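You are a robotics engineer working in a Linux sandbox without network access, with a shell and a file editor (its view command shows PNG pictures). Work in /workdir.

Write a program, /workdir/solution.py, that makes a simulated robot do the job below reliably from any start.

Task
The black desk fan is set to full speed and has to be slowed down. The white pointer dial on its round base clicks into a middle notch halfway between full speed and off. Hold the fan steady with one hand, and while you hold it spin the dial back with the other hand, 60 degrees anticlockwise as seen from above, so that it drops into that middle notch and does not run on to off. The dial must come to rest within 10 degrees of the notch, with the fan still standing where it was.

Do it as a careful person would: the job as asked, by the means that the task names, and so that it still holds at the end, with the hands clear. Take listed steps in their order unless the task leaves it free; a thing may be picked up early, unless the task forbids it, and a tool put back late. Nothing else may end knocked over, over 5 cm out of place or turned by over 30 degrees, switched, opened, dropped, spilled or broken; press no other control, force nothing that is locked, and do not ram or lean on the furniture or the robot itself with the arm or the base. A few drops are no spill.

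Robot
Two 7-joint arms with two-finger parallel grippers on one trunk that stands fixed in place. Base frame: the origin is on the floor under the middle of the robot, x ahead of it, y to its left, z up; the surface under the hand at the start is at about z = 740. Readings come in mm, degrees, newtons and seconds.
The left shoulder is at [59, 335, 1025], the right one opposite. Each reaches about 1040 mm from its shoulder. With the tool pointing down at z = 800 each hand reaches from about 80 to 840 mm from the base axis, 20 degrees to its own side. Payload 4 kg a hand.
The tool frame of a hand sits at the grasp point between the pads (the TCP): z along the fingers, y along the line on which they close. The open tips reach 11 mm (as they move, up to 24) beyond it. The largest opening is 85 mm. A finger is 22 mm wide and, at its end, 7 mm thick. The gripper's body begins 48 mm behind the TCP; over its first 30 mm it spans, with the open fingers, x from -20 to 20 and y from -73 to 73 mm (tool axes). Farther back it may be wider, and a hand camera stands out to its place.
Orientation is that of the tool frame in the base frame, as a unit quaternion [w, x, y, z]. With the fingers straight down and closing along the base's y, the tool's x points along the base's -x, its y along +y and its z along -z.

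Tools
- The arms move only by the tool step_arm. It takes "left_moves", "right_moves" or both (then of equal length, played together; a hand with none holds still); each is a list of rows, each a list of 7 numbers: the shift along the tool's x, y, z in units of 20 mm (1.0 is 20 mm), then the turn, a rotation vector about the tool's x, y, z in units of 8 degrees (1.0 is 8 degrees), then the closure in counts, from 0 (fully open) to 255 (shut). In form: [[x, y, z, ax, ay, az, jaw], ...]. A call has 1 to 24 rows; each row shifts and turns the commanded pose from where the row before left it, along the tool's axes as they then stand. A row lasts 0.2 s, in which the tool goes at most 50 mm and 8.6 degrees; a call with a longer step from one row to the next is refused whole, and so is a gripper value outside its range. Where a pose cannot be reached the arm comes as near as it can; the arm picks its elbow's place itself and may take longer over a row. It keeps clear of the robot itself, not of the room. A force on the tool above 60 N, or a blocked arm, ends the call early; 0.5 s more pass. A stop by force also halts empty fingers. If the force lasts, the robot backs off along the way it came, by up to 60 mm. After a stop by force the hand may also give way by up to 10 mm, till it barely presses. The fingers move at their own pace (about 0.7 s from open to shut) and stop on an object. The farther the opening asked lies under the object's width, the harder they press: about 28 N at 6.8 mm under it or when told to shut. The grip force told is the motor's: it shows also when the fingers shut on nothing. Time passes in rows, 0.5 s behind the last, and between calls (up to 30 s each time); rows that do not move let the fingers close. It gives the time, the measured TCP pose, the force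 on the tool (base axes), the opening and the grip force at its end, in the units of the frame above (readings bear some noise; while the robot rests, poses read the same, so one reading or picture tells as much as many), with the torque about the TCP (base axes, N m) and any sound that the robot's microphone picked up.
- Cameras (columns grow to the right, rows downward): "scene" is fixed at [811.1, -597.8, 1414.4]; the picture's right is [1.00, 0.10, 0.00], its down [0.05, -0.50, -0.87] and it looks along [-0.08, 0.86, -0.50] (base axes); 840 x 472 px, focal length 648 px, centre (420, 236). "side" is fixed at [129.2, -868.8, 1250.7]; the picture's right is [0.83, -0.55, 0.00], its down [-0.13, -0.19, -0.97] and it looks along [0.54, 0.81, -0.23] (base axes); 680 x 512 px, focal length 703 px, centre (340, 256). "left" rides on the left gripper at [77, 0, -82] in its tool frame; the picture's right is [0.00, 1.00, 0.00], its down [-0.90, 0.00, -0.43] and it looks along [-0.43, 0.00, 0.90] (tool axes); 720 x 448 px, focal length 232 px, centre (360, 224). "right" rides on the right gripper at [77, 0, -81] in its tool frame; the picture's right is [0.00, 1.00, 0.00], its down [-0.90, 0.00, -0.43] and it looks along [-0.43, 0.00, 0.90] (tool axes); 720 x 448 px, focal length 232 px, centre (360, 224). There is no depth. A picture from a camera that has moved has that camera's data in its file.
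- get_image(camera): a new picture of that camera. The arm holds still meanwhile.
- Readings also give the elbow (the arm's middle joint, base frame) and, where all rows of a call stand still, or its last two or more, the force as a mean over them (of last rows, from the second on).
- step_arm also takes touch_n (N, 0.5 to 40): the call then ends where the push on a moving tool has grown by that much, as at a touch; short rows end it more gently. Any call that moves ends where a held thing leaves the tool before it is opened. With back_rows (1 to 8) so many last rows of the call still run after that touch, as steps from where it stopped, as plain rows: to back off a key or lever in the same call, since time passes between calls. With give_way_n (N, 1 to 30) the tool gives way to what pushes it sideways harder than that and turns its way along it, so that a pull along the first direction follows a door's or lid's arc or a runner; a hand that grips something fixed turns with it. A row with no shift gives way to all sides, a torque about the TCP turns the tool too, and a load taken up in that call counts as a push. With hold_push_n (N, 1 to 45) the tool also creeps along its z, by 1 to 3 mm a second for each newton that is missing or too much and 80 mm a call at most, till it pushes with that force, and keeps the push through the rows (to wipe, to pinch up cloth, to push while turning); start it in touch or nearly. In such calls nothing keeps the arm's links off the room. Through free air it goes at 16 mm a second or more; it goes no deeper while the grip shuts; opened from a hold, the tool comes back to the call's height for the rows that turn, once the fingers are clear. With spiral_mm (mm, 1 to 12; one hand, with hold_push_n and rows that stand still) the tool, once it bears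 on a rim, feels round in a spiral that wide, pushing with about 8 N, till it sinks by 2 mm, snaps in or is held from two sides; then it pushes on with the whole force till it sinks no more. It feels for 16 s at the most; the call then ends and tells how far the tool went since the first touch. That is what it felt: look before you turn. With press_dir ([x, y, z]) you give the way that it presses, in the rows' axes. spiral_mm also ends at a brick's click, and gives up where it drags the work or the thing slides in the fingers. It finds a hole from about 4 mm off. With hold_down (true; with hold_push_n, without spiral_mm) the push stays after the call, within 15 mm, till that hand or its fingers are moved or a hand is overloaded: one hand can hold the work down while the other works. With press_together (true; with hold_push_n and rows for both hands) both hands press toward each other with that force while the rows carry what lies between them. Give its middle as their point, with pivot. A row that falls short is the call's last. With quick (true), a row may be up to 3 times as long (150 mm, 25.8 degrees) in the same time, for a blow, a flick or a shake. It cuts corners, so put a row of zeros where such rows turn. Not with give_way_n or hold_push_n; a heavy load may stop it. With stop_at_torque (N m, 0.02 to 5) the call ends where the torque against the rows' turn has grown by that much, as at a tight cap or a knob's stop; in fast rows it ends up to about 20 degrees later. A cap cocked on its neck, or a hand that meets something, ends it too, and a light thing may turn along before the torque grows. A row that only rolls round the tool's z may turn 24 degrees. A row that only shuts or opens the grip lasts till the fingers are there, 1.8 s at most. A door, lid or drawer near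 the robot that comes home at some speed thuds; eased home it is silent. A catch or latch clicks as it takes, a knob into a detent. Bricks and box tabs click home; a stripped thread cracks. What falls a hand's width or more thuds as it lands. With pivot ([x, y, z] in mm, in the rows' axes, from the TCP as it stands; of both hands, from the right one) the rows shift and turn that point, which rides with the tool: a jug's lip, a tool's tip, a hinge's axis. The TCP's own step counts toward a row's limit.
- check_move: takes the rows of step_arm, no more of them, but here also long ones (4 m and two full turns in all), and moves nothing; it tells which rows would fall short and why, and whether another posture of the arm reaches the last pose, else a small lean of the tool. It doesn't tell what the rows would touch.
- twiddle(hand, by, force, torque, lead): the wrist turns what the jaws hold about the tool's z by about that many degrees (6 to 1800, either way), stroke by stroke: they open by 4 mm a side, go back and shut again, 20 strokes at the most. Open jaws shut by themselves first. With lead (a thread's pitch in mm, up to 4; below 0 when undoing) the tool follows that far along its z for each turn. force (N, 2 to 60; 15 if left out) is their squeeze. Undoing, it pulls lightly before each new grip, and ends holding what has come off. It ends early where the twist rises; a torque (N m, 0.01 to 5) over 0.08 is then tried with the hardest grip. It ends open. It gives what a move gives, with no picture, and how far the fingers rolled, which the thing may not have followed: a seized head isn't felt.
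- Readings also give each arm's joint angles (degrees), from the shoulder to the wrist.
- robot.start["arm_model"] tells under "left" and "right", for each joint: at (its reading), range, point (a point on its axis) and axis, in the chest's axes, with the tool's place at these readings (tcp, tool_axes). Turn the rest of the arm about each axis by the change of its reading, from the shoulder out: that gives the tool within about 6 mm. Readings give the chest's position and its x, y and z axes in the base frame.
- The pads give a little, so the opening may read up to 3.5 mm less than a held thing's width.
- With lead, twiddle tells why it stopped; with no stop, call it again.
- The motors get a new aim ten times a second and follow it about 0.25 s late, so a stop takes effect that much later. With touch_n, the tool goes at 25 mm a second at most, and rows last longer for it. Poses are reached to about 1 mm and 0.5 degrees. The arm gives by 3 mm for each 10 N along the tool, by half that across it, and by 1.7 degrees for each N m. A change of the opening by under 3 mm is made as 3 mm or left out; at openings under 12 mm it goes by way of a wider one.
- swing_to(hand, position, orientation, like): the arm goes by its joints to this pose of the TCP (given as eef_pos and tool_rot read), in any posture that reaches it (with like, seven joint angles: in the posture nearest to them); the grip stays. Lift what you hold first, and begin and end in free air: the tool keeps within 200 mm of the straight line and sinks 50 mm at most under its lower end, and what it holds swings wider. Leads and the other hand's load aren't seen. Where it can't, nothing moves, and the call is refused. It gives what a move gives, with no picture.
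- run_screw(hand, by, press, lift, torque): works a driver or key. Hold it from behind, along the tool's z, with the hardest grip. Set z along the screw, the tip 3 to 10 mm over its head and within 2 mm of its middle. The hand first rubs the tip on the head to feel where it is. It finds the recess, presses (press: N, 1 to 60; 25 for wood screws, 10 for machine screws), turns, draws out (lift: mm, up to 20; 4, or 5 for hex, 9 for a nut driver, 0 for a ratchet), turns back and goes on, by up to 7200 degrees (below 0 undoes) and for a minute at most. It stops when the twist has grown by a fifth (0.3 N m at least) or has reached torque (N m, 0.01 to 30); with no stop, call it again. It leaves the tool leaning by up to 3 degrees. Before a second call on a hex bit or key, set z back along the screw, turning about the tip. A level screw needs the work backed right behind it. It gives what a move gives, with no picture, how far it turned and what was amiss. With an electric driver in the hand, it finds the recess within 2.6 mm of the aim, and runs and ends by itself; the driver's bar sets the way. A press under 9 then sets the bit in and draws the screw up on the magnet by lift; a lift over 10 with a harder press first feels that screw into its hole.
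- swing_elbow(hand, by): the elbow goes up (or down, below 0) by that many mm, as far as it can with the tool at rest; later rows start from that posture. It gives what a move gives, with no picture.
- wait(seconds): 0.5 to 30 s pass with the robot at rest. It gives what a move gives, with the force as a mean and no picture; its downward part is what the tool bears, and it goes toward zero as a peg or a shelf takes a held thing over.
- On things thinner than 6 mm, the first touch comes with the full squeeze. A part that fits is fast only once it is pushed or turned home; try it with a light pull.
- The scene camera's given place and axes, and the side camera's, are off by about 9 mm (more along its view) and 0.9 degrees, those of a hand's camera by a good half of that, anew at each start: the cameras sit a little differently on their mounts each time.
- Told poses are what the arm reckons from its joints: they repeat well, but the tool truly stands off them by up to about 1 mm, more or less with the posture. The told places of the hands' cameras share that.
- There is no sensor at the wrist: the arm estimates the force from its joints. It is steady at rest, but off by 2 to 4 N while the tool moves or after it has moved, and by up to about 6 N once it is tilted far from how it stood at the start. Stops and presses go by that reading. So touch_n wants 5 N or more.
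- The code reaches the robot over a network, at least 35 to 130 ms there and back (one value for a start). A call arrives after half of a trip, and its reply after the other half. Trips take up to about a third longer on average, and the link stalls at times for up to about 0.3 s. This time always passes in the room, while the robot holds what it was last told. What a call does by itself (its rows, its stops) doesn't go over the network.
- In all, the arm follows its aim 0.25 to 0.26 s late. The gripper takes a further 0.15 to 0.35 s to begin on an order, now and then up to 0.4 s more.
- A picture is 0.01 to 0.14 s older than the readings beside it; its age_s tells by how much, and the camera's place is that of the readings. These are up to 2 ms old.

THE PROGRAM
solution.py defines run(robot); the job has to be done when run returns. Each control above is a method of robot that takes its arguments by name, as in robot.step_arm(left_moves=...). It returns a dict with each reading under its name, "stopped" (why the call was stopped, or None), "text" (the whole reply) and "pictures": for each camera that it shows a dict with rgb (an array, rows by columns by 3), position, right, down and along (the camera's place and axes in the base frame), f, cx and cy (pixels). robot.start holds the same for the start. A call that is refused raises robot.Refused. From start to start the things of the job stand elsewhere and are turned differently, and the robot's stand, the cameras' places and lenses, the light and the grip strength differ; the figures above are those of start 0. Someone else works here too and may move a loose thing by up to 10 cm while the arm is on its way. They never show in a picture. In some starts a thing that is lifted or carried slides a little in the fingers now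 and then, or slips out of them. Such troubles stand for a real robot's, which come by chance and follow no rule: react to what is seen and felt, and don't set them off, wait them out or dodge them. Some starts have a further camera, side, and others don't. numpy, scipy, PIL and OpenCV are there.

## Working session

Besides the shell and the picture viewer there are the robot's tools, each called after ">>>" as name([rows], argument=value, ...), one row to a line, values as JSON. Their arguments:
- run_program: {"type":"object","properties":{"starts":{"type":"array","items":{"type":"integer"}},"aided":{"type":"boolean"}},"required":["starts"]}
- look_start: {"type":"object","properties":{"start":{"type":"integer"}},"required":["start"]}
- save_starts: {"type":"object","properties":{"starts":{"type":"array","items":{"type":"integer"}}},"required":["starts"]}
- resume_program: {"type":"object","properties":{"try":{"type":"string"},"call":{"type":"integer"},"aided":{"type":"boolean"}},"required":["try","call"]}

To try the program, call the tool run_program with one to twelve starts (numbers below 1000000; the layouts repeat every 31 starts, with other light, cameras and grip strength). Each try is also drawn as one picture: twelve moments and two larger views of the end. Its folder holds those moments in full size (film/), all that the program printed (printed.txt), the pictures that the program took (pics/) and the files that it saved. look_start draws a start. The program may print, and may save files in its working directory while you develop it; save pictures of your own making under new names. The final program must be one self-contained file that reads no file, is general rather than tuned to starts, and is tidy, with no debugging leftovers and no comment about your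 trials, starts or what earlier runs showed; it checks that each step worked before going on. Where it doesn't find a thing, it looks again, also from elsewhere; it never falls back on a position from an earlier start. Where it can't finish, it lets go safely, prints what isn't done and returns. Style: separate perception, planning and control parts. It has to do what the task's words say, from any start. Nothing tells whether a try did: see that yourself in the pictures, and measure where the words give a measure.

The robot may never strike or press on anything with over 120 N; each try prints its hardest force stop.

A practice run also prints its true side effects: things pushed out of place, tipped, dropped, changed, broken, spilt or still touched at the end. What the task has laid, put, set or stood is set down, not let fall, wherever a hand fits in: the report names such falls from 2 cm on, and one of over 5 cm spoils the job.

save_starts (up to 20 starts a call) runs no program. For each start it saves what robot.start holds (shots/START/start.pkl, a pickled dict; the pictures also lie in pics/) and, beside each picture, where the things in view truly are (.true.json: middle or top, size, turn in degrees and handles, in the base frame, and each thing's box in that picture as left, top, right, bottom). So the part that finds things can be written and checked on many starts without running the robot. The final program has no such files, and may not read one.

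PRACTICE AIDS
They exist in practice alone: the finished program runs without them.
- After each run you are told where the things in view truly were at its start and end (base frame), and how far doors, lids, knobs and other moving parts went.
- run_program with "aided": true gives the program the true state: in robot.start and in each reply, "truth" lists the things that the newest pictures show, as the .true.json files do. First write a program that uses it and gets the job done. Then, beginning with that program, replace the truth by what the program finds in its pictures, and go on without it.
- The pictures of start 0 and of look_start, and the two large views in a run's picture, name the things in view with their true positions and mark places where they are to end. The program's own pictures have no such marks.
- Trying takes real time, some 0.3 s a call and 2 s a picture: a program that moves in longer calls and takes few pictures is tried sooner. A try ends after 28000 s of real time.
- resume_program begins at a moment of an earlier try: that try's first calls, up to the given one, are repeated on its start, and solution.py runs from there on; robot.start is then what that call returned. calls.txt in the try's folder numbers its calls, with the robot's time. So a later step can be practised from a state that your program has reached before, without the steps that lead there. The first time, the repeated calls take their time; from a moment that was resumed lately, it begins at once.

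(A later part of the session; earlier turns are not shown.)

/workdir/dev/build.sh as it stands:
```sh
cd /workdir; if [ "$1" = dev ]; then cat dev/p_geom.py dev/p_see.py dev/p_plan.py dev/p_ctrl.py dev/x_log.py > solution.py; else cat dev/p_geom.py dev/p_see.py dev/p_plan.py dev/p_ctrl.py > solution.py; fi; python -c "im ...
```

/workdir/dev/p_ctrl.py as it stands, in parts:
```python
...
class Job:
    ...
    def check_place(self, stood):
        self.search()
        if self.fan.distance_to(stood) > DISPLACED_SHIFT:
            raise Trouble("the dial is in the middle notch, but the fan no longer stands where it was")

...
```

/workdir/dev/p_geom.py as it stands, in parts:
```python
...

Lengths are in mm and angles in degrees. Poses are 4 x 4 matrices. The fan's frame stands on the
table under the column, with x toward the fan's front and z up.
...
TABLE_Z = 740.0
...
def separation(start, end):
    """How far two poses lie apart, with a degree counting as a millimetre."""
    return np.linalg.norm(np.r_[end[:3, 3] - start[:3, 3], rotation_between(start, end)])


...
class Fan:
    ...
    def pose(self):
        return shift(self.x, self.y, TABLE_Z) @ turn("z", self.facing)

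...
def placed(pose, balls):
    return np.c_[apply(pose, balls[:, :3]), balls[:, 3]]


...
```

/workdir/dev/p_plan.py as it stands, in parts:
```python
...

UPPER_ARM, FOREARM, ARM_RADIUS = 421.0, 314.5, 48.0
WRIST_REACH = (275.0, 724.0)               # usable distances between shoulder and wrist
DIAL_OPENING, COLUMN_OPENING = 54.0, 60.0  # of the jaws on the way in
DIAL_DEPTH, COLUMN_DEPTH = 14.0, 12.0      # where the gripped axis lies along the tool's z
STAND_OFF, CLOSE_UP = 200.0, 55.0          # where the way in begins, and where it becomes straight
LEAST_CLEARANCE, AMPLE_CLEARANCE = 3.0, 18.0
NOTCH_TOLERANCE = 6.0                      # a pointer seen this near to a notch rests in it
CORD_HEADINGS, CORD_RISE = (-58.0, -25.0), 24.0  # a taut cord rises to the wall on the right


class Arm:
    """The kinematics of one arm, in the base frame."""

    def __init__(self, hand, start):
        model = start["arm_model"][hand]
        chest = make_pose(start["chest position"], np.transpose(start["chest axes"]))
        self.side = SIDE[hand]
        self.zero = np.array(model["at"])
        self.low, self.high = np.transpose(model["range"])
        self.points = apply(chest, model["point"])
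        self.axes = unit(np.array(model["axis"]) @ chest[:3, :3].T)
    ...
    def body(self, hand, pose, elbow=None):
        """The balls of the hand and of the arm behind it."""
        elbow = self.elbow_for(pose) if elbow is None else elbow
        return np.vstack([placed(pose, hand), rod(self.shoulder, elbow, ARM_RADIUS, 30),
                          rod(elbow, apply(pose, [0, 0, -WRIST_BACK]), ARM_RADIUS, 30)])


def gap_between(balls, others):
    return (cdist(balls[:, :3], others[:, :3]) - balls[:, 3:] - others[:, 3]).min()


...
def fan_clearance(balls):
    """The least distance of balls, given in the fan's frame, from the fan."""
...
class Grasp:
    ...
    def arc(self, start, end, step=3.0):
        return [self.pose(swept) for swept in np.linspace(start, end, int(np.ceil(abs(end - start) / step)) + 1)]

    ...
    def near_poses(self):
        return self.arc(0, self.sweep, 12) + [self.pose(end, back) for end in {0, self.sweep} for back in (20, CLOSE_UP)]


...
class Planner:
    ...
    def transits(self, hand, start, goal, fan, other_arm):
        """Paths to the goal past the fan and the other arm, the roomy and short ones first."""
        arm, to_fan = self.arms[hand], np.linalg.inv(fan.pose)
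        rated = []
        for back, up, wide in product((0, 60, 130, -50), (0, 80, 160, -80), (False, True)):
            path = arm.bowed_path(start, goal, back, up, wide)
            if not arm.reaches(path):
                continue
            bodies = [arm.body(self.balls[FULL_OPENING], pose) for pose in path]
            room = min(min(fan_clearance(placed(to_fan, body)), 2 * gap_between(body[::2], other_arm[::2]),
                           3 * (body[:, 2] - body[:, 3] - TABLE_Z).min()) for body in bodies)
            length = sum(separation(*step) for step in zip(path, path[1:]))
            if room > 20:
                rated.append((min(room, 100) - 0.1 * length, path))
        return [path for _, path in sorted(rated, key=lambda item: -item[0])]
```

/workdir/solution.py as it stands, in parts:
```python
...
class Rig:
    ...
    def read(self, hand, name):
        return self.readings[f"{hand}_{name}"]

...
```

>>> run_program(starts=[91,103,93,105,101,94,97,109], aided=true)

```text
start 91: the program ran to its end; ended at 136 s after 75 calls; force stops 0; side effects: none; picture: runs/015_start91/film.png
truly, at the start (base frame, mm): desk fan middle [586.0, 72.0, 939.0], turned -28.0 degrees; desk fan speed dial middle [553.0, 10.0, 787.0], turned to 120.0 degrees (shut 0.0, open 120.0); desk fan vanes middle [567.0, 35.0, 1005.0], turned to 48577.4 degrees (shut 0.0, open 180.0); rust-spotted fan vane middle [539.0, -380.0, 742.0], turned -89.0 degrees; dusty fan vane middle [403.0, -380.0, 742.0], turned -92.0 degrees; plain brown fan vane middle [660.0, -380.0, 742.0], turned -90.0 degrees; desk fan cord middle [814.0, -75.0, 798.0]
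truly, at the end (base frame, mm): desk fan middle [586.0, 72.0, 939.0], turned -28.0 degrees; desk fan speed dial middle [553.0, 10.0, 787.0], turned to 60.0 degrees (shut 0.0, open 120.0); rust-spotted fan vane middle [539.0, -380.0, 742.0], turned -89.0 degrees; dusty fan vane middle [403.0, -380.0, 742.0], turned -92.0 degrees; plain brown fan vane middle [660.0, -380.0, 742.0], turned -90.0 degrees; desk fan vanes middle [567.0, 35.0, 1005.0], turned to 598545.5 degrees (shut 0.0, open 180.0); desk fan cord middle [814.0, -75.0, 798.0]; desk fan plug middle [937.0, -180.0, 930.0], turned -90.0 degrees
truly, parts that move: desk fan speed dial turns from 0 (shut) to 120 (open) degrees: 120 at the start, 60 to 120 on the way, 60 at the end; desk fan vanes turns from 0 (shut) to 180 (open) degrees: 48577.4 at the start, 48577.4 to 598546 on the way, 598546 at the end
MODE nofind
The dial is in the middle notch, the fan stands where it was, and the hands are clear.
lowest elbow 1037.0 plans 1 clicks 1

start 103: the program ran to its end; ended at 150 s after 84 calls; force stops 0; side effects: none; picture: runs/015_start103/film.png
truly, at the start (base frame, mm): desk fan middle [567.0, 19.0, 939.0], turned -62.0 degrees; desk fan speed dial middle [505.0, -13.0, 787.0], turned to 120.0 degrees (shut 0.0, open 120.0); desk fan vanes middle [531.0, 0.0, 1005.0], turned to 47945.1 degrees (shut 0.0, open 180.0); dusty fan vane middle [403.0, -430.0, 742.0], turned -92.0 degrees; desk fan cord middle [771.0, -150.0, 812.0]; rust-spotted fan vane middle [539.0, -430.0, 742.0], turned -89.0 degrees
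truly, at the end (base frame, mm): desk fan middle [568.0, 19.0, 939.0], turned -62.0 degrees; desk fan speed dial middle [506.0, -14.0, 787.0], turned to 59.9 degrees (shut 0.0, open 120.0); rust-spotted fan vane middle [539.0, -430.0, 742.0], turned -89.0 degrees; dusty fan vane middle [403.0, -430.0, 742.0], turned -92.0 degrees; desk fan vanes middle [531.0, 0.0, 1005.0], turned to 613013.9 degrees (shut 0.0, open 180.0); plain brown fan vane middle [660.0, -430.0, 742.0], turned -90.0 degrees; desk fan cord middle [771.0, -150.0, 812.0]
truly, parts that move: desk fan speed dial turns from 0 (shut) to 120 (open) degrees: 120 at the start, 58.5 to 120 on the way, 59.9 at the end; desk fan vanes turns from 0 (shut) to 180 (open) degrees: 47945.1 at the start, 47945.1 to 613014 on the way, 613014 at the end
MODE nofind
The dial is in the middle notch, the fan stands where it was, and the hands are clear.
lowest elbow 1042.8 plans 1 clicks 1

start 93: the program ran to its end; ended at 130 s after 73 calls; force stops 0; side effects: none; picture: runs/015_start93/film.png
truly, at the start (base frame, mm): desk fan middle [838.0, 64.0, 939.0], turned -121.0 degrees; desk fan speed dial middle [778.0, 100.0, 787.0], turned to 120.0 degrees (shut 0.0, open 120.0); dusty fan vane middle [453.0, -380.0, 742.0], turned -92.0 degrees; rust-spotted fan vane middle [589.0, -380.0, 742.0], turned -89.0 degrees; desk fan vanes middle [802.0, 86.0, 1005.0], turned to 47987.2 degrees (shut 0.0, open 180.0); plain brown fan vane middle [710.0, -380.0, 742.0], turned -90.0 degrees; desk fan cord middle [902.0, -114.0, 778.0]
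truly, at the end (base frame, mm): desk fan middle [837.0, 65.0, 939.0], turned -121.0 degrees; desk fan speed dial middle [776.0, 101.0, 787.0], turned to 60.0 degrees (shut 0.0, open 120.0); desk fan cord middle [901.0, -114.0, 778.0]; desk fan plug middle [987.0, -180.0, 930.0], turned -90.0 degrees; desk fan vanes middle [801.0, 87.0, 1005.0], turned to 554900.6 degrees (shut 0.0, open 180.0); plain brown fan vane middle [710.0, -380.0, 742.0], turned -90.0 degrees; rust-spotted fan vane middle [589.0, -380.0, 742.0], turned -89.0 degrees; dusty fan vane middle [453.0, -380.0, 742.0], turned -92.0 degrees
truly, parts that move: desk fan speed dial turns from 0 (shut) to 120 (open) degrees: 120 at the start, 60 to 120 on the way, 60 at the end; desk fan vanes turns from 0 (shut) to 180 (open) degrees: 47987.2 at the start, 47987.2 to 554901 on the way, 554901 at the end
MODE noptr
The dial is in the middle notch, the fan stands where it was, and the hands are clear.
lowest elbow 1005.1 plans 1 clicks 1

start 105: the program ran to its end; ended at 154 s after 89 calls; force stops 0; side effects: none; picture: runs/015_start105/film.png
truly, at the start (base frame, mm): desk fan middle [850.0, 101.0, 939.0], turned 5.0 degrees; desk fan speed dial middle [855.0, 31.0, 787.0], turned to 120.0 degrees (shut 0.0, open 120.0); dusty fan vane middle [453.0, -380.0, 742.0], turned -92.0 degrees; rust-spotted fan vane middle [589.0, -380.0, 742.0], turned -89.0 degrees; plain brown fan vane middle [710.0, -380.0, 742.0], turned -90.0 degrees; desk fan vanes middle [853.0, 59.0, 1005.0], turned to 47860.7 degrees (shut 0.0, open 180.0)
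truly, at the end (base frame, mm): desk fan middle [848.0, 104.0, 939.0], turned 2.0 degrees; desk fan speed dial middle [850.0, 34.0, 787.0], turned to 60.1 degrees (shut 0.0, open 120.0); plain brown fan vane middle [710.0, -380.0, 742.0], turned -90.0 degrees; desk fan plug middle [987.0, -180.0, 930.0], turned -90.0 degrees; desk fan cord middle [983.0, -29.0, 808.0]; desk fan vanes middle [849.0, 63.0, 1005.0], turned to 579854.1 degrees (shut 0.0, open 180.0); rust-spotted fan vane middle [589.0, -380.0, 742.0], turned -89.0 degrees; dusty fan vane middle [453.0, -380.0, 742.0], turned -92.0 degrees
truly, parts that move: desk fan speed dial turns from 0 (shut) to 120 (open) degrees: 120 at the start, 39.6 to 120 on the way, 60.1 at the end; desk fan vanes turns from 0 (shut) to 180 (open) degrees: 47860.7 at the start, 47860.7 to 579854 on the way, 579854 at the end
MODE over
The dial is in the middle notch, the fan stands where it was, and the hands are clear.
lowest elbow 1014.1 plans 1 clicks 2

start 101: the program ran to its end; ended at 179 s after 111 calls; force stops 0; side effects: none; picture: runs/015_start101/film.png
truly, at the start (base frame, mm): desk fan middle [780.0, 90.0, 939.0], turned 164.0 degrees; desk fan speed dial middle [799.0, 157.0, 787.0], turned to 120.0 degrees (shut 0.0, open 120.0); rust-spotted fan vane middle [539.0, -330.0, 742.0], turned -89.0 degrees; desk fan vanes middle [791.0, 130.0, 1005.0], turned to 46933.4 degrees (shut 0.0, open 180.0); dusty fan vane middle [403.0, -330.0, 742.0], turned -92.0 degrees; desk fan cord middle [799.0, -7.0, 818.0]; plain brown fan vane middle [660.0, -330.0, 742.0], turned -90.0 degrees; desk fan plug middle [937.0, -130.0, 930.0], turned -90.0 degrees
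truly, at the end (base frame, mm): desk fan middle [780.0, 89.0, 939.0], turned 164.0 degrees; desk fan speed dial middle [799.0, 157.0, 787.0], turned to 59.9 degrees (shut 0.0, open 120.0); desk fan cord middle [799.0, -8.0, 818.0]; desk fan vanes middle [791.0, 129.0, 1005.0], turned to 519199.2 degrees (shut 0.0, open 180.0); plain brown fan vane middle [660.0, -330.0, 742.0], turned -90.0 degrees; rust-spotted fan vane middle [539.0, -330.0, 742.0], turned -89.0 degrees; desk fan plug middle [937.0, -130.0, 930.0], turned -90.0 degrees; dusty fan vane middle [403.0, -330.0, 742.0], turned -92.0 degrees
truly, parts that move: desk fan speed dial turns from 0 (shut) to 120 (open) degrees: 120 at the start, 59.6 to 120 on the way, 59.9 at the end; desk fan vanes turns from 0 (shut) to 180 (open) degrees: 46933.4 at the start, 46933.4 to 519199 on the way, 519199 at the end
MODE lost
Starting over: the fan did not stay where it was seen.
The dial is in the middle notch, the fan stands where it was, and the hands are clear.
lowest elbow 1011.9 plans 2 clicks 1

start 94: the program ran to its end; ended at 129 s after 75 calls; force stops 0; side effects: none; picture: runs/015_start94/film.png
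truly, at the start (base frame, mm): desk fan middle [792.0, 26.0, 939.0], turned -93.0 degrees; desk fan speed dial middle [722.0, 30.0, 787.0], turned to 120.0 degrees (shut 0.0, open 120.0); desk fan vanes middle [750.0, 28.0, 1005.0], turned to 47312.7 degrees (shut 0.0, open 180.0); dusty fan vane middle [503.0, -380.0, 742.0], turned -92.0 degrees
truly, at the end (base frame, mm): desk fan middle [791.0, 26.0, 939.0], turned -93.0 degrees; desk fan speed dial middle [721.0, 30.0, 787.0], turned to 59.9 degrees (shut 0.0, open 120.0); desk fan cord middle [926.0, -131.0, 780.0]; plain brown fan vane middle [760.0, -380.0, 742.0], turned -90.0 degrees; desk fan vanes middle [750.0, 28.0, 1005.0], turned to 551176.5 degrees (shut 0.0, open 180.0); rust-spotted fan vane middle [639.0, -380.0, 742.0], turned -89.0 degrees; desk fan plug middle [1037.0, -180.0, 930.0], turned -90.0 degrees; dusty fan vane middle [503.0, -380.0, 742.0], turned -92.0 degrees
truly, parts that move: desk fan speed dial turns from 0 (shut) to 120 (open) degrees: 120 at the start, 58.9 to 120 on the way, 59.9 at the end; desk fan vanes turns from 0 (shut) to 180 (open) degrees: 47312.7 at the start, 47312.7 to 551176 on the way, 551176 at the end
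MODE nomount
The dial is in the middle notch, the fan stands where it was, and the hands are clear.
lowest elbow 985.0 plans 1 clicks 1

start 97: the program ran to its end; ended at 194 s after 90 calls; force stops 0; side effects: none; picture: runs/015_start97/film.png
truly, at the start (base frame, mm): desk fan middle [719.0, 172.0, 939.0], turned -6.0 degrees; desk fan speed dial middle [712.0, 102.0, 787.0], turned to 120.0 degrees (shut 0.0, open 120.0); desk fan vanes middle [714.0, 130.0, 1005.0], turned to 47734.3 degrees (shut 0.0, open 180.0); rust-spotted fan vane middle [539.0, -330.0, 742.0], turned -89.0 degrees; dusty fan vane middle [403.0, -330.0, 742.0], turned -92.0 degrees; plain brown fan vane middle [660.0, -330.0, 742.0], turned -90.0 degrees; desk fan plug middle [937.0, -130.0, 930.0], turned -90.0 degrees; desk fan cord middle [892.0, 20.0, 801.0]
truly, at the end (base frame, mm): desk fan middle [718.0, 173.0, 939.0], turned -6.0 degrees; desk fan speed dial middle [710.0, 103.0, 787.0], turned to 59.8 degrees (shut 0.0, open 120.0); desk fan cord middle [891.0, 19.0, 801.0]; desk fan plug middle [937.0, -130.0, 930.0], turned -90.0 degrees; plain brown fan vane middle [660.0, -330.0, 742.0], turned -90.0 degrees; desk fan vanes middle [713.0, 131.0, 1005.0], turned to 837353.2 degrees (shut 0.0, open 180.0); rust-spotted fan vane middle [539.0, -330.0, 742.0], turned -89.0 degrees; dusty fan vane middle [403.0, -330.0, 742.0], turned -92.0 degrees
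truly, parts that move: desk fan speed dial turns from 0 (shut) to 120 (open) degrees: 120 at the start, 58.7 to 120 on the way, 59.8 at the end; desk fan vanes turns from 0 (shut) to 180 (open) degrees: 47734.3 at the start, 47734.3 to 837353 on the way, 837353 at the end
MODE lostsearch
The dial is in the middle notch, the fan stands where it was, and the hands are clear.
lowest elbow 1032.0 plans 1 clicks 1

start 109: the program ran to its end; ended at 164 s after 100 calls; force stops 0; side effects: none; picture: runs/015_start109/film.png
truly, at the start (base frame, mm): desk fan middle [798.0, 73.0, 939.0], turned -167.0 degrees; desk fan speed dial middle [782.0, 141.0, 787.0], turned to 120.0 degrees (shut 0.0, open 120.0); dusty fan vane middle [453.0, -330.0, 742.0], turned -92.0 degrees; rust-spotted fan vane middle [589.0, -330.0, 742.0], turned -89.0 degrees; plain brown fan vane middle [710.0, -330.0, 742.0], turned -90.0 degrees; desk fan vanes middle [789.0, 114.0, 1005.0], turned to 47734.3 degrees (shut 0.0, open 180.0); desk fan cord middle [834.0, -47.0, 806.0]
truly, at the end (base frame, mm): desk fan middle [799.0, 73.0, 939.0], turned -167.0 degrees; desk fan speed dial middle [783.0, 141.0, 787.0], turned to 60.0 degrees (shut 0.0, open 120.0); desk fan cord middle [835.0, -47.0, 806.0]; desk fan vanes middle [789.0, 113.0, 1005.0], turned to 626174.0 degrees (shut 0.0, open 180.0); plain brown fan vane middle [710.0, -330.0, 742.0], turned -90.0 degrees; rust-spotted fan vane middle [589.0, -330.0, 742.0], turned -89.0 degrees; desk fan plug middle [987.0, -130.0, 930.0], turned -90.0 degrees; dusty fan vane middle [453.0, -330.0, 742.0], turned -92.0 degrees
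truly, parts that move: desk fan speed dial turns from 0 (shut) to 120 (open) degrees: 120 at the start, 60 to 120 on the way, 60 at the end; desk fan vanes turns from 0 (shut) to 180 (open) degrees: 47734.3 at the start, 47734.3 to 626174 on the way, 626174 at the end
MODE lost2
Starting over: the fan did not stay where it was seen.
The dial is in the middle notch, the fan stands where it was, and the hands are clear.
lowest elbow 1039.0 plans 2 clicks 1
```

```bash
cd /workdir; python dev/logsum.py 015 | cut -d' ' -f1,3-; sh dev/build.sh; wc -l solution.py; awk 'length>120{print FILENAME": "FNR": "length}' solution.py; python -m pyflakes solution.py 2>&1 | head; python - <<'EOF'
import re,ast
s=open('solution.py').read(); t=ast.parse(s)
names=set()
for n in ast.walk(t):
    if isinstance(n,(ast.FunctionDef,ast.ClassDef)): names.add(n.name)
    if isinstance(n,ast.Name) and isinstance(n.ctx,ast.Store): names.add(n.id)
    if isinstance(n,ast.alias): names.add(n.asname or n.name)
    if isinstance(n,ast.Attribute) and isinstance(n.ctx,ast.Store): names.add(n.attr)
print([n for n in names if len(re.findall(r'\b'+re.escape(n)+r'\b',s))<2])
EOF
sed -n '/^# Control/,$p' solution.py
```

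```text
015_start101 first [1.5 0.2 2.5] max rest [1.5 2.8 1.5] minscore 2.43 none 0 ptr [0.5, 3.0, -0.6] moved [1. 1. 1.] Fmax 7 plans 2 mounts 2 checkfail 0
015_start103 first [2.7 1.7 2.8] max rest [3.2 1.8 4.6] minscore 2.38 none 0 ptr [0.5, -1.6, 0.3] moved [1. 0. 0.] Fmax 6 plans 1 mounts 2 checkfail 0
015_start105 first [0.2 0.1 0.2] max rest [0.8 1.6 0.9] minscore 2.41 none 0 ptr [-2.3, 0.6, 0.8, 0.6, -0.7] moved [2. 3. 3.] Fmax 9 plans 1 mounts 2 checkfail 0
015_start109 first [0.8 0.2 0.1] max rest [0.8 1.3 0.9] minscore 2.7 none 0 ptr [0.1, 0.9] moved [1. 0. 0.] Fmax 5 plans 2 mounts 2 checkfail 0
015_start91 first [0.7 0.2 0.9] max rest [1.2 1.3 2. ] minscore 2.31 none 0 ptr [0.8, 0.5] moved [0. 0. 0.] Fmax 4 plans 1 mounts 2 checkfail 0
015_start93 first [2.1 3.3 0.2] max rest [0.9 2.3 0.6] minscore 2.43 none 0 ptr [-0.5, -0.4, -1.8, -0.1, 0.9, 2.4] moved [2. 1. 0.] Fmax 6 plans 1 mounts 2 checkfail 0
015_start94 first [1.5 5.3 0.4] max rest [1.  1.8 1.5] minscore 2.7 none 0 ptr [-0.3, 0.1] moved [1. 0. 0.] Fmax 8 plans 1 mounts 10 checkfail 0
015_start97 first [1.9 1.8 1.1] max rest [1.9 2.3 2.6] minscore 2.34 none 0 ptr [-0.5, -0.5] moved [1. 1. 0.] Fmax 5 plans 1 mounts 2 checkfail 0
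1040 solution.py
solution.py: 605: 121
python3.13: No module named pyflakes
['run']
# Control
# ---------------------------------------------------------------------------------------------

ROWS_PER_CALL, OPENING_PER_COUNT = 24, 0.335
DRIFT_TOLERANCE, ARRIVAL_TOLERANCE = 2.5, 9.0
ATTEMPTS, LINE_UP_MOVES, PATHS_CHECKED, STROKES = 5, 10, 12, 6
POSES_PER_MOVE, ELBOW_SAG = 6, 40.0
LOOKS_ON_THE_WAY_IN = (130.0, CLOSE_UP, 0.0)
REPLAN_SHIFT = 14.0     # a fan seen farther than this from where it was planned for gets a new plan
DISPLACED_SHIFT = 50.0  # a fan that ends farther than this from where it stood is out of place
TOUCH = 7.0             # newtons
COLUMN_WIDTHS, DIAL_WIDTHS = (27.0, 52.0), (26.0, 37.0)


class Trouble(Exception):
    """A step did not work."""


class Rig:
    """Moves the hands, and keeps their newest readings and the poses that they were last told."""

    def __init__(self, robot):
        self.robot = robot
        self.readings = dict(robot.start)
        self.aims = {hand: self.pose(hand) for hand in HANDS}
        self.openings = dict.fromkeys(HANDS, FULL_OPENING)

    def read(self, hand, name):
        return self.readings[f"{hand}_{name}"]

    def pose(self, hand):
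        rotation = Rotation.from_quat(np.roll(self.read(hand, "tool_rot"), -1))
        return make_pose(self.read(hand, "eef_pos"), rotation.as_matrix())

    def picture(self, hand):
        return self.robot.get_image(camera=hand)["pictures"][hand]

    def ask(self, control, /, **arguments):
        try:
            return control(**arguments)
        except self.robot.Refused as refusal:
            raise Trouble(f"a move was refused ({refusal})") from refusal

    def command(self, hand, goal, control, /, **arguments):
        """Call a control that moves the hand to the goal, and check that it got there."""
        reply = self.ask(control, **arguments)
        self.readings.update(reply)
        self.aims[hand] = self.pose(hand)
        miss = separation(self.aims[hand], goal)
        if reply["stopped"] or miss > ARRIVAL_TOLERANCE:
            raise Trouble(f"the {hand} hand did not get where it was sent ({reply['stopped'] or 'it fell short'})")
        drifted = miss > DRIFT_TOLERANCE and self.openings[hand] > 0
        if not drifted and "commanded pose is now the measured" not in reply["text"]:
            self.aims[hand] = goal

    def rows(self, hand, poses):
        """The rows that lead from the hand's aim through the poses."""
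        jaw = np.clip((FULL_OPENING - self.openings[hand]) / OPENING_PER_COUNT, 0, 255)
        return [np.r_[(np.linalg.inv(last) @ pose)[:3, 3] / 20, rotation_between(last, pose) / 8, jaw].tolist()
                for last, pose in zip([self.aims[hand], *poses], poses)]

    def can_follow(self, hand, path):
        picks = np.unique(np.linspace(0, len(path) - 1, ROWS_PER_CALL).round().astype(int))
        rows = self.rows(hand, [path[pick] for pick in picks])
        return "every row is in reach" in self.ask(self.robot.check_move, **{f"{hand}_moves": rows})["text"]

    def follow(self, hand, path, **guards):
        """Go through the poses, at least one row to each."""
        poses = [pose for leg in zip([self.aims[hand], *path], path) for pose in straight_path(*leg)]
        for batch in batches(poses, ROWS_PER_CALL):
            self.command(hand, batch[-1], self.robot.step_arm, **{f"{hand}_moves": self.rows(hand, batch)}, **guards)

    def swing(self, hand, goal, posture):
        self.command(hand, goal, self.robot.swing_to, hand=hand, position=goal[:3, 3].tolist(),
                     orientation=np.roll(Rotation.from_matrix(goal[:3, :3]).as_quat(), 1).tolist(),
                     like=posture.tolist())

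    def raise_elbow(self, hand, to):
        rise = to[2] - self.read(hand, "elbow")[2]
        if rise > ELBOW_SAG:
            self.command(hand, self.aims[hand], self.robot.swing_elbow, hand=hand, by=float(rise))

    def set_jaws(self, hand, opening):
        self.openings[hand] = opening
        self.follow(hand, [self.aims[hand]])

    def holds(self, hand, widths):
        return widths[0] < self.read(hand, "opening") < widths[1] and self.read(hand, "finger_force") > 8


class Job:
    """The steps of the job, each checked before the next."""

    def __init__(self, robot):
        self.rig = Rig(robot)
        self.planner = Planner(robot.start)
        self.mounts = {}  # where each camera sits on its hand
        self.inside = {}  # the grasp of each hand that has gone in
        self.fan = None

    def view(self, hand):
        return hand_view(self.rig.picture(hand), self.rig.pose(hand), self.mounts[hand],
                         self.rig.read(hand, "opening"))

    def move(self, hand, path, **guards):
        """Follow a path bit by bit, with the elbow kept up."""
        for poses in batches(path, POSES_PER_MOVE):
            self.rig.follow(hand, poses, **guards)
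            elbow = self.planner.arms[hand].elbow_for(self.rig.aims[hand])
            if elbow is not None:
                self.rig.raise_elbow(hand, elbow)

    def move_at_fan(self, hand, poses, **guards):
        self.move(hand, [self.fan.pose @ pose for pose in poses], **guards)

    def get_ready(self, hand):
        """Find where the camera sits on the hand, then take the hand to its first lookout."""
        skyline = skyline_pose(hand, self.rig.read(hand, "joint angles")[-1])
        for change in (shift(), shift(z=40), shift(y=-60 * SIDE[hand], z=70)):
            self.rig.follow(hand, [change @ skyline])
            self.mounts[hand] = find_mount(self.rig.picture(hand), self.rig.pose(hand))
            if self.mounts[hand] is not None:
                break
        else:
            raise Trouble(f"the {hand} camera does not show its own fingers")
        lookout = lookout_poses(hand)[0]
        self.rig.swing(hand, lookout, self.planner.arms[hand].posture_for(lookout))

    def travel(self, hand, goal):
        """Take a free hand to the goal, and tell whether there was a way."""
        other, = set(HANDS) - {hand}
        other_arm = self.planner.arms[other].body(self.planner.balls[FULL_OPENING], self.rig.pose(other),
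                                                  self.rig.read(other, "elbow"))
        for path in self.planner.transits(hand, self.rig.aims[hand], goal, self.fan, other_arm)[:PATHS_CHECKED]:
            if self.rig.can_follow(hand, path):
                self.move(hand, path)
                return True
        return False

    def search(self):
        """Find the fan from where the hands are, or else from the lookouts."""
        for lookouts in [(), *zip(*map(lookout_poses, HANDS))]:
            for hand, lookout in zip(HANDS, lookouts):
                if self.fan:
                    self.travel(hand, lookout)
                else:
                    self.rig.follow(hand, [lookout])
            views = [self.view(hand) for hand in HANDS]
            found = (self.fan and track_fan(views, self.fan, FOUND_SCORE)) or find_fan(views)
            if found:
                self.fan = found
                return
        raise Trouble("the fan was not found")

    def line_up(self):
        """Bring both hands to where their ways in begin, planning anew whenever the fan has moved."""
        plan = planned_for = None
        for _ in range(LINE_UP_MOVES):
            self.search()
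            if plan is None or self.fan.distance_to(planned_for) > REPLAN_SHIFT:
                plan, planned_for = self.planner.plan(self.fan), self.fan
                if plan is None:
                    raise Trouble("the hands cannot reach the fan's column and its dial together")
                waiting = {hand: self.fan.pose @ grasp.way_in()[0] for hand, grasp in plan.grasps.items()}
            if not waiting:
                return plan
            arrived = next((hand for hand, goal in waiting.items() if self.travel(hand, goal)), None)
            if arrived:
                del waiting[arrived]
            else:
                for hand in waiting:
                    self.planner.disfavour(plan.grasps[hand])
                    self.travel(hand, lookout_poses(hand)[0])
                plan = None
        raise Trouble("the hands could not be lined up with the fan")

    def look_closely(self, *hands):
        """Check that the fan is still where it was seen, and refine its place."""
        views = [self.view(hand) for hand in hands]
        found = track_fan(views, self.fan)
        if found is None:
            raise Trouble("the fan did not stay where it was seen")
        self.fan = found
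        return views

    def go_in(self, hand, grasp, watchers):
        """Bring the open jaws round their part in stages, aiming anew after each."""
        self.rig.set_jaws(hand, grasp.opening)
        self.inside[hand] = grasp
        for far, near in zip((STAND_OFF, *LOOKS_ON_THE_WAY_IN), LOOKS_ON_THE_WAY_IN):
            try:
                self.move_at_fan(hand, grasp.way_in(far, near), touch_n=TOUCH)
            except Trouble:
                self.planner.disfavour(grasp)
                raise
            self.look_closely(*watchers)

    def grip(self, hand, pose, widths, part):
        self.move_at_fan(hand, [pose])
        self.rig.set_jaws(hand, 0.0)
        if not self.rig.holds(hand, widths):
            raise Trouble(f"the {hand} hand did not get hold of the {part}")

    def look_at_pointer(self, hand, grasp, swept):
        """Where the pointer points, and from what part of the hand's sweep that was seen."""
        for place in (swept, grasp.sweep / 2, 0.0, grasp.sweep):
            if place != swept:
                self.move_at_fan(hand, grasp.arc(swept, place))
            swept = place
            pointer = read_pointer(self.look_closely(hand)[0], self.fan)
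            if pointer is not None:
                return pointer, swept
        raise Trouble("the dial's pointer cannot be made out")

    def turn_dial(self, plan):
        """Hold the column, and turn the dial stroke by stroke till it is seen in the middle notch."""
        hand, grasp, swept = plan.turner, plan.twist, plan.twist.entry
        for strokes_left in reversed(range(STROKES + 1)):
            pointer, swept = self.look_at_pointer(hand, grasp, swept)
            stroke = next_stroke(pointer, grasp.sweep)
            if not stroke:
                return
            if not strokes_left:
                raise Trouble("the dial did not come to rest in the middle notch")
            start = max(-stroke, 0.0)
            self.move_at_fan(hand, grasp.arc(swept, start))
            if not self.rig.holds(plan.holder, COLUMN_WIDTHS):
                self.look_closely(plan.holder, hand)
                self.grip(plan.holder, plan.hold.pose(0), COLUMN_WIDTHS, "column")
            self.look_closely(hand)
            self.grip(hand, grasp.pose(start), DIAL_WIDTHS, "dial")
            swept = start + stroke
            self.move_at_fan(hand, grasp.arc(start, swept))
            self.rig.set_jaws(hand, grasp.opening)

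    def withdraw(self):
        """Let go, of the dial first, and back the hands out along their ways in."""
        leaving = list(self.inside.items())[::-1]
        for hand, grasp in leaving:
            self.rig.set_jaws(hand, grasp.opening)
        for hand, grasp in leaving:
            path = [self.fan.pose @ pose for pose in grasp.way_out()]
            with suppress(Trouble):
                self.move(hand, path[np.argmin([separation(pose, self.rig.aims[hand]) for pose in path]):])
            if separation(self.rig.pose(hand), path[-1]) < STAND_OFF / 2:
                del self.inside[hand]
        if self.inside:
            raise Trouble("the hands did not get clear of the fan")

    def attempt(self):
        """Go in with both hands, set the dial and come out again; return where the fan stood."""
        self.withdraw()
        try:
            plan = self.line_up()
            stood = self.fan
            self.go_in(plan.holder, plan.hold, HANDS)
            self.go_in(plan.turner, plan.twist, [plan.turner])
            self.turn_dial(plan)
            return stood
        finally:
            self.withdraw()

    def check_place(self, stood):
        self.search()
        if self.fan.distance_to(stood) > DISPLACED_SHIFT:
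            raise Trouble("the dial is in the middle notch, but the fan no longer stands where it was")

    def do(self):
        for hand in HANDS:
            self.get_ready(hand)
        for attempts_left in reversed(range(ATTEMPTS)):
            try:
                stood = self.attempt()
                break
            except Trouble as trouble:
                if not attempts_left:
                    raise
                print(f"Starting over: {trouble}.")
        self.check_place(stood)


def run(robot):
    try:
        Job(robot).do()
    except Trouble as trouble:
        print(f"The job is not done as asked: {trouble}.")
    else:
        print("The dial is in the middle notch, the fan stands where it was, and the hands are clear.")
```

```bash
cd /workdir; python - <<'EOF'
def edit(path,pairs):
    s=open(path).read()
    for a,b in pairs:
        assert s.count(a)==1,(path,a)
        s=s.replace(a,b)
    open(path,'w').write(s)
edit('dev/p_geom.py',[('''Lengths are in mm''','''Perception matches the fan's outlines to the pictures of the two hand cameras. Planning chooses the
hands' roles, their grasps and the ways to them. Control carries the steps out and checks each one.

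Lengths are in mm''')])
edit('dev/p_plan.py',[('''        return self.arc(0, self.sweep, 12) + [self.pose(end, back) for end in {0, self.sweep} for back in (20, CLOSE_UP)]
''','''        drawn_back = [self.pose(end, back) for end in {0, self.sweep} for back in (20, CLOSE_UP)]
        return self.arc(0, self.sweep, 12) + drawn_back
'''),
('''            room = min(min(fan_clearance(placed(to_fan, body)), 2 * gap_between(body[::2], other_arm[::2]),
                           3 * (body[:, 2] - body[:, 3] - TABLE_Z).min()) for body in bodies)
            length = sum(separation(*step) for step in zip(path, path[1:]))
            if room > 20:
                rated.append((min(room, 100) - 0.1 * length, path))
''','''            rooms = [min(fan_clearance(placed(to_fan, body)), 2 * gap_between(body[::2], other_arm[::2]),
                         3 * (body[:, 2] - body[:, 3] - TABLE_Z).min()) for body in bodies]
            leaves_tight_spot = 0 < rooms[0] == min(rooms) and rooms[-1] > TRANSIT_CLEARANCE
            if min(rooms) > TRANSIT_CLEARANCE or leaves_tight_spot:
                length = sum(separation(*step) for step in zip(path, path[1:]))
                rated.append((min(*rooms, 100) - 0.1 * length, path))
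'''),
('LEAST_CLEARANCE, AMPLE_CLEARANCE = 3.0, 18.0\n','LEAST_CLEARANCE, AMPLE_CLEARANCE = 3.0, 18.0  # between a gripping hand and the rest of the fan\nTRANSIT_CLEARANCE = 20.0\n')])
p=open('dev/p_plan.py').read()
a=p.index('UPPER_ARM, FOREARM'); b=p.index('\n\nclass Arm')
p=p[:a]+'''UPPER_ARM, FOREARM, ARM_RADIUS = 421.0, 314.5, 48.0
WRIST_REACH = (275.0, 724.0)                     # usable distances between shoulder and wrist
DIAL_OPENING, COLUMN_OPENING = 54.0, 60.0        # of the jaws on the way in
DIAL_DEPTH, COLUMN_DEPTH = 14.0, 12.0            # where the gripped axis lies along the tool's z
STAND_OFF, CLOSE_UP = 200.0, 55.0                # where the way in begins, and where it becomes straight
LEAST_CLEARANCE, AMPLE_CLEARANCE = 3.0, 18.0     # between a gripping hand and the rest of the fan
TRANSIT_CLEARANCE = 20.0                         # round an arm that travels
NOTCH_TOLERANCE = 6.0                            # a pointer seen this near to a notch rests in it
CORD_HEADINGS, CORD_RISE = (-58.0, -25.0), 24.0  # a taut cord rises to the wall on the right
'''+p[b:]
open('dev/p_plan.py','w').write(p)
c=open('dev/p_ctrl.py').read()
a=c.index('ROWS_PER_CALL, OPENING'); b=c.index('\n\nclass Trouble')
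c=c[:a]+'''ROWS_PER_CALL = 24
OPENING_PER_COUNT = 0.335
POSES_PER_MOVE = 6        # between two checks of the elbow
ELBOW_SAG = 40.0          # an elbow this far under its planned place is raised
DRIFT_TOLERANCE = 2.5     # a free hand this far off its aim is steered from where it is
ARRIVAL_TOLERANCE = 9.0   # a hand this far off its goal has not arrived
REPLAN_SHIFT = 14.0       # a fan seen this far from where it was planned for gets a new plan
DISPLACED_SHIFT = 50.0    # a fan that ends this far from where it stood is out of place
TOUCH, FIRM_GRIP = 7.0, 8.0  # in newtons
COLUMN_WIDTHS, DIAL_WIDTHS = (27.0, 52.0), (26.0, 37.0)  # openings of jaws that hold the part
LOOKS_ON_THE_WAY_IN = (130.0, CLOSE_UP, 0.0)
ATTEMPTS, LINE_UP_MOVES, PATHS_CHECKED, STROKES = 5, 10, 12, 6  # at most
'''+c[b:]
c=c.replace('self.read(hand, "finger_force") > 8','self.read(hand, "finger_force") > FIRM_GRIP')
c=c.replace('''    def check_place(self, stood):
''','''    def check_place(self, stood):
        """With the hands clear, see that the fan still stands where it stood."""
''')
open('dev/p_ctrl.py','w').write(c)
EOF
sh dev/build.sh; awk 'length>120{print FILENAME": "FNR": "length}' solution.py; grep -nE "DEV|open\(|pickle|truth|start [0-9]|TODO" solution.py; sed -n '/^# Perception/,/^# Planning/p' solution.py
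```

```text
# Perception
# ---------------------------------------------------------------------------------------------

# Straight stretches of the outline of the open gripper's +y half, as its camera sees it.
FINGER_OUTLINE = np.array([
    [(7.0, 41.6, 8.7), (-7.0, 41.7, 8.8)], [(-9.9, 41.6, 4.0), (-9.9, 41.6, -26.0)],
    [(10.4, 47.0, 6.8), (10.0, 43.0, 7.1)], [(7.4, 54.8, -25.0), (7.2, 54.8, -12.5)],
    [(16.7, 32.0, -46.1), (17.0, 22.5, -57.2)], [(7.3, 64.5, -33.9), (7.4, 59.0, -32.0)],
    [(12.4, 70.5, -55.0), (12.3, 72.2, -42.0)], [(10.2, 14.0, -49.0), (10.1, 7.5, -49.0)],
    [(10.2, 6.0, -49.5), (10.2, 1.5, -50.7)]])
BLURS = (0.7, 1.4, 2.8, 5.6, 11.2)  # in pixels
DARK, BRIGHT, EITHER = 1, -1, 0     # how a part looks against what lies outside its edge
MOUNT_SPREAD = np.repeat([4.0, 0.3], 3)     # of a camera's shift and turn on its mount
SEARCH_STEP = np.array([16.0, 16.0, 12.0])  # of x, y and facing
SEARCH_RANGE = (420, -380, 0), (1040, 380, 348)
FOUND_SCORE, TRACKED_SCORE, POINTER_SCORE = 2.4, 1.5, 0.35
MOVED_SHIFT = 25.0  # a fan seen farther than this from its last place has moved
UP = np.array([0.0, 0.0, 1.0])


@dataclass(frozen=True)
class Edge:
    """Points on the outline of a part, each with a tangent that runs anticlockwise round it."""
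    points: np.ndarray
    tangents: np.ndarray
    contrast: int
    weight: float = 1.0
    slack: float = 0.0  # how far the true edge may lie from these points


class View:
    """A picture from a hand's camera, prepared for matching outlines."""

    def __init__(self, picture, camera):
        self.camera = camera
        self.focal, self.centre = picture["f"], np.array([picture["cx"], picture["cy"]]) - 0.5
        self.gray = cv2.GaussianBlur(picture["rgb"].mean(2).astype(np.float32), (0, 0), 0.7)
        self.clear = np.pad(np.ones(np.subtract(self.gray.shape, 4), np.uint8), 2)
        self.grain = max(float(np.median(np.hypot(*np.gradient(self.gray)))), 0.3)

    def pixels(self, points):
        return self.centre + self.focal * points[..., :2] / np.maximum(points[..., 2:], 1.0)

    def cells(self, pixels):
        """The rows and columns of these pixels; those outside the picture go to its border."""
        return tuple(np.clip(pixels[..., 1 - axis] + 0.5, 0, size - 1).astype(int)
                     for axis, size in enumerate(self.gray.shape))

    def hide(self, balls):
        """Leave out what lies within the hull of these balls."""
        centres = apply(np.linalg.inv(self.camera), balls[:, :3])
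        rims = centres[:, None] + (balls[:, 3, None, None] + 1.5) * circle(np.arange(0, 360, 45))
        cv2.fillConvexPoly(self.clear, cv2.convexHull(self.pixels(rims[rims[..., 2] > 10]).astype(np.int32)), 0)

    @cached_property
    def fields(self):
        """For each blur, the direction of the picture's edges and their doubled direction."""
        down, right = np.gradient(self.gray)
        contrast = np.sqrt(cv2.GaussianBlur(right ** 2 + down ** 2, (0, 0), 2.0) + (2.5 * self.grain) ** 2)
        x, y = right / contrast * self.clear, down / contrast * self.clear
        edges = np.dstack([x, y, x * x - y * y, 2 * x * y])
        fields = np.empty((len(BLURS), *edges.shape), np.float32)
        for field, blur in zip(fields, BLURS):
            field[:] = np.tanh(cv2.GaussianBlur(edges, (0, 0), blur) * (blur ** 2 + 1) ** 0.5 / 2)
        fields *= self.clear[..., None]
        return fields

    def project(self, edge, poses):
        """The pixels, outward normals and depths of an edge, for each pose of its thing."""
        poses = np.linalg.inv(self.camera) @ poses
        turned = poses[..., :3, :3].swapaxes(-1, -2)
        points = edge.points @ turned + poses[..., None, :3, 3]
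        return self.pixels(points), unit(np.cross(points, edge.tangents @ turned)[..., :2] + 1e-9), points[..., 2]

    def match(self, edge, poses, slack):
        """For each pose, how well the picture shows the edge within about the slack."""
        pixels, normals, depths = self.project(edge, poses)
        level = np.log2(self.focal * np.hypot(slack, edge.slack) / np.maximum(depths, 1.0) / BLURS[0]) + 0.5
        found = self.fields[(np.clip(level, 0, len(BLURS) - 1).astype(int), *self.cells(pixels))]
        x, y = normals[..., 0], normals[..., 1]
        if edge.contrast == EITHER:
            return (found[..., 2] * (x * x - y * y) + found[..., 3] * 2 * x * y).mean(-1)
        return edge.contrast * (found[..., 0] * x + found[..., 1] * y).mean(-1)

    def trace(self, edge, pose, slack):
        """Where the picture shows the edge: pixels, normals, whether each was found, and how closely."""
        pixels, normals, depths = self.project(edge, pose)
        reach = np.clip(self.focal * slack / np.maximum(depths, 1.0), 2.0, 10.0)[:, None]
        steps = np.arange(-11.0, 11.1, 0.5)
        across = pixels[:, None] + steps[:, None] * normals[:, None]
        profiles = np.mean([map_coordinates(self.gray, (across + side * normals[:, None, ::-1] * [-1, 1]).T[::-1],
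                                            order=1, mode="nearest").T for side in (-1, 0, 1)], 0)
        slopes = np.gradient(profiles, 0.5, axis=1)
        slopes = np.abs(slopes) if edge.contrast == EITHER else edge.contrast * slopes
        rows = np.arange(len(pixels))
        best = np.argmax((slopes * np.exp(-(steps / reach) ** 2 / 2) * (np.abs(steps) <= reach))[:, 1:-1], 1) + 1
        before, peak, after = (slopes[rows, best + step] for step in (-1, 0, 1))
        offsets = steps[best] + 0.25 * (after - before) / np.maximum(2 * peak - before - after, 1e-6)
        is_peak = (peak >= np.maximum(before, after)) & (peak > 3 * self.grain)
        pixels = pixels + np.where(is_peak, offsets, 0)[:, None] * normals
        found = is_peak & (self.clear[self.cells(pixels)] > 0)
        return pixels, normals, found, np.hypot(0.4, 0.2 * slack * self.focal / depths)


def circle(degrees):
    angles = np.radians(degrees)
    return np.stack([np.cos(angles), np.sin(angles), np.zeros_like(angles)], -1)


def straight_edges(lines, count, contrast):
    """An edge of straight lines, each given by its two ends."""
    starts, ends = np.swapaxes(lines, 0, 1)
    return Edge(np.linspace(starts, ends, count).reshape(-1, 3), np.tile(ends - starts, (count, 1)), contrast)


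def find_mount(picture, tool):
    """Where the camera truly sits in the tool's frame, from the open fingers in its picture, or None."""
    axes = np.transpose([picture["right"], picture["down"], picture["along"]])
    told = np.linalg.inv(tool) @ make_pose(picture["position"], axes)
    view = View(picture, told)
    outline = straight_edges(np.vstack([FINGER_OUTLINE, FINGER_OUTLINE[:, ::-1] * [1, -1, 1]]), 8, DARK)
    shifts = np.array([shift(*step) for step in product(np.arange(-18.0, 19.0, 2.0), repeat=3)])
    scores = np.concatenate([view.match(outline, poses, 1.0) for poses in batches(shifts, 200)])
    guess = np.r_[shifts[np.argmax(scores), :3, 3], 0, 0, 0]

    def fingers(offsets):
        spin = make_pose(rotation=Rotation.from_rotvec(offsets[3:], degrees=True).as_matrix())
        return shift(*(offsets[:3] + told[:3, 3])) @ spin @ shift(*-told[:3, 3])

    def misfits(offsets, pixels, normals, found, spreads):
        return (((view.project(outline, fingers(offsets))[0] - pixels) * normals).sum(1) / spreads)[found]

    def cost(offsets, *traced):
        errors = misfits(offsets, *traced)
        return np.r_[np.sign(errors) * np.sqrt(np.log1p(errors ** 2)), (offsets - guess) / MOUNT_SPREAD]

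    best = guess
    for slack in (2.0, 1.0, 0.5):
        traced = view.trace(outline, fingers(best), slack)
        best = least_squares(cost, best, x_scale=MOUNT_SPREAD, max_nfev=15, args=traced).x
    fitting = np.count_nonzero(np.abs(misfits(best, *traced)) < 1.5)
    return np.linalg.inv(fingers(best)) @ told if fitting > 0.4 * len(outline.points) else None


def hand_view(picture, tool, mount, opening):
    """The view of a hand's camera, without the hand itself."""
    view = View(picture, tool @ mount)
    for part in both_sides(pad_balls(opening)) + both_sides(linkage_balls(opening)) + [housing_balls()]:
        view.hide(placed(tool, part))
    return view


def bearing_of(eyes, x):
    """From which bearing the eyes see the upright at this x of the fan's frame, and from how far."""
    return np.degrees(np.arctan2(eyes[..., 1:2], eyes[..., :1] - x)), np.hypot(eyes[..., 1:2], eyes[..., :1] - x)


def flanks(eyes, x, radius, heights):
    """The two sides of an upright cylinder."""
    bearing, distance = bearing_of(eyes, x)
    sides = np.repeat([1, -1], len(heights))
    around = circle(bearing + sides * np.degrees(np.arccos(np.minimum(radius / distance, 1))))
    return [x, 0, 0] + radius * around + np.tile(heights, 2)[:, None] * UP, sides[:, None] * UP


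def level_arc(eyes, x, radius, height, angles):
    """Part of a level circle, at these angles from its nearest point."""
    around = bearing_of(eyes, x)[0] + angles
    return [x, 0, height] + radius * circle(around), circle(around + 90)


def ball_outline(eyes, centre, radius, angles):
    toward = unit(eyes - centre)[..., None, :]
    right = unit(np.cross(UP, toward))
    spokes = circle(angles)[:, :1] * right + circle(angles)[:, 1:2] * np.cross(toward, right)
    return centre + radius * spokes, np.cross(toward, spokes)


def cage_rim(angles):
    spokes = circle(angles)[:, [2, 0, 1]]
    return [CAGE_X, 0, HUB_Z] + CAGE_RADIUS * spokes, np.cross([1, 0, 0], spokes)


def fan_edges(eyes, count):
    """The fan's edges, as seen from these places in its frame."""
    spread = np.linspace(-1, 1, count)
    column = flanks(eyes, 0, COLUMN_RADIUS, 108 + 50 * spread)
    return [Edge(*column, DARK, 1.0, 0.5),
            Edge(*column, EITHER, 1.0, 0.5),
            Edge(*level_arc(eyes, 0, BASE_RADIUS, 3, 75 * spread), EITHER, 1.0, 1.2),
            Edge(*level_arc(eyes, 0, BASE_RADIUS - 2, 12.4, 180 + 80 * spread), EITHER, 0.7, 1.2),
            Edge(*level_arc(eyes, DIAL_X, DIAL_RADIUS, PLINTH_Z, 80 * spread), BRIGHT, 0.7, 0.0),
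            Edge(*flanks(eyes, DIAL_X, DIAL_RADIUS - 0.3, 43 + 5 * spread[::2]), BRIGHT, 0.7, 0.0),
            Edge(*ball_outline(eyes, [DIAL_X, 0, 46], 17, 180 * spread[1:]), BRIGHT, 0.8, 3.0),
            Edge(*ball_outline(eyes, [-60, 0, HUB_Z], 54, 180 * spread[1:]), DARK, 2.0, 5.0),
            Edge(*cage_rim(np.linspace(0, 360, 3 * count)[1:]), EITHER, 1.0, 2.5)]


def fan_poses(places):
    """The poses for rows of x, y and facing."""
    poses = np.zeros((*places.shape[:-1], 4, 4))
    poses[..., :3, 0], poses[..., :3, 1] = circle(places[..., 2]), circle(places[..., 2] + 90)
    poses[..., :2, 3], poses[..., 2, 2:], poses[..., 3, 3] = places[..., :2], (1, TABLE_Z), 1
    return poses


def fan_scores(views, places, slack, count):
    """How well the views show the fan at each row of x, y and facing."""
    poses, scores = fan_poses(places), np.zeros(len(places))
    for view in views:
        eyes = np.einsum("ni,nij->nj", view.camera[:3, 3] - poses[:, :3, 3], poses[:, :3, :3])
        scores += sum(edge.weight * view.match(edge, poses, slack) for edge in fan_edges(eyes, count))
    return scores / np.sqrt(len(views))


def best_fan(views, places):
    """Narrow places on the search grid down to the one that suits the views best; also its score."""
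    neighbours = np.array(list(product((-1, 0, 1), repeat=3)))
    scores = np.concatenate([fan_scores(views, some, 0.4 * SEARCH_STEP[0], 8) for some in batches(places, 2000)])
    for fineness, kept in ((2, 80), (4, 40), (8, 20), (8, 10), (16, 10), (32, 5), (32, 5)):
        step = SEARCH_STEP / fineness
        places = np.unique((places[np.argsort(-scores)[:kept], None] + neighbours * step).reshape(-1, 3), axis=0)
        scores = np.concatenate([fan_scores(views, some, 0.4 * step[0], 20) for some in batches(places, 600)])
    return Fan(*places[np.argmax(scores)]), scores.max()


def search_grid(low, high):
    ticks = [np.arange(a, b + step / 2, step) for a, b, step in zip(low, high, SEARCH_STEP)]
    return np.stack(np.meshgrid(*ticks), -1).reshape(-1, 3)


def find_fan(views):
    """The fan, anywhere within the arms' reach, or None."""
    fan, score = best_fan(views, search_grid(*SEARCH_RANGE))
    return fan if score > FOUND_SCORE else None


def track_fan(views, last, least_score=TRACKED_SCORE):
    """The fan, if it still stands about where it was last seen, or None."""
    place = np.array([last.x, last.y, last.facing])
    fan, score = best_fan(views, search_grid(place - 2 * SEARCH_STEP, place + 2 * SEARCH_STEP))
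    return fan if score > least_score and fan.distance_to(last) < MOVED_SHIFT else None


def read_pointer(view, fan):
    """Where the dial's pointer points, from the edges of its ridge, or None."""
    half = RIDGE_WIDTH / 2
    ridge = straight_edges([[(-12, y, z), (12, y, z)]
                            for y, z in ((-half, RIDGE_TOP), (half, RIDGE_TOP), (half, DIAL_TOP))], 16, EITHER)
    eye = apply(np.linalg.inv(fan.pose), view.camera[:3, 3])
    angles = bearing_of(eye, DIAL_X)[0] + np.arange(-180.0, 0.0)  # these turn the ridge's +y side to the eye
    poses = np.array([fan.pose @ shift(DIAL_X) @ turn("z", angle) for angle in angles])
    scores = np.max([view.match(ridge, shift(*nudge) @ poses, 0.5)
                     for nudge in product(np.linspace(-1.5, 1.5, 7), repeat=2)], 0)
    if scores.max() < POINTER_SCORE:
        return None
    return MIDDLE_NOTCH + wrap(angles[np.argmax(scores)] - MIDDLE_NOTCH, 180.0)


# ---------------------------------------------------------------------------------------------
# Planning
```

```bash
cd /workdir; python - <<'EOF'
s=open('dev/p_see.py').read()
s=s.replace('''    """The fan's edges, as seen from these places in its frame."""
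''','''    """The edges of the column, base, dial, motor and cage, as seen from these places in the fan's frame."""
''')
a=s.index('BLURS = '); b=s.index('UP = np')
s=s[:a]+'''BLURS = (0.7, 1.4, 2.8, 5.6, 11.2)          # in pixels
DARK, BRIGHT, EITHER = 1, -1, 0             # how a part looks against what lies outside its edge
MOUNT_SPREAD = np.repeat([4.0, 0.3], 3)     # of a camera's shift and turn on its mount
SEARCH_STEP = np.array([16.0, 16.0, 12.0])  # of x, y and facing
SEARCH_RANGE = (420, -380, 0), (1040, 380, 348)
MOVED_SHIFT = 25.0                          # a fan seen this far from its last place has moved
FOUND_SCORE, TRACKED_SCORE, POINTER_SCORE = 2.4, 1.5, 0.35  # the least matches that count
'''+s[b:]
open('dev/p_see.py','w').write(s)
EOF
sh dev/build.sh; md5sum solution.py
```

```text
48d0d15781136506dddc65567fc869f4  solution.py
```

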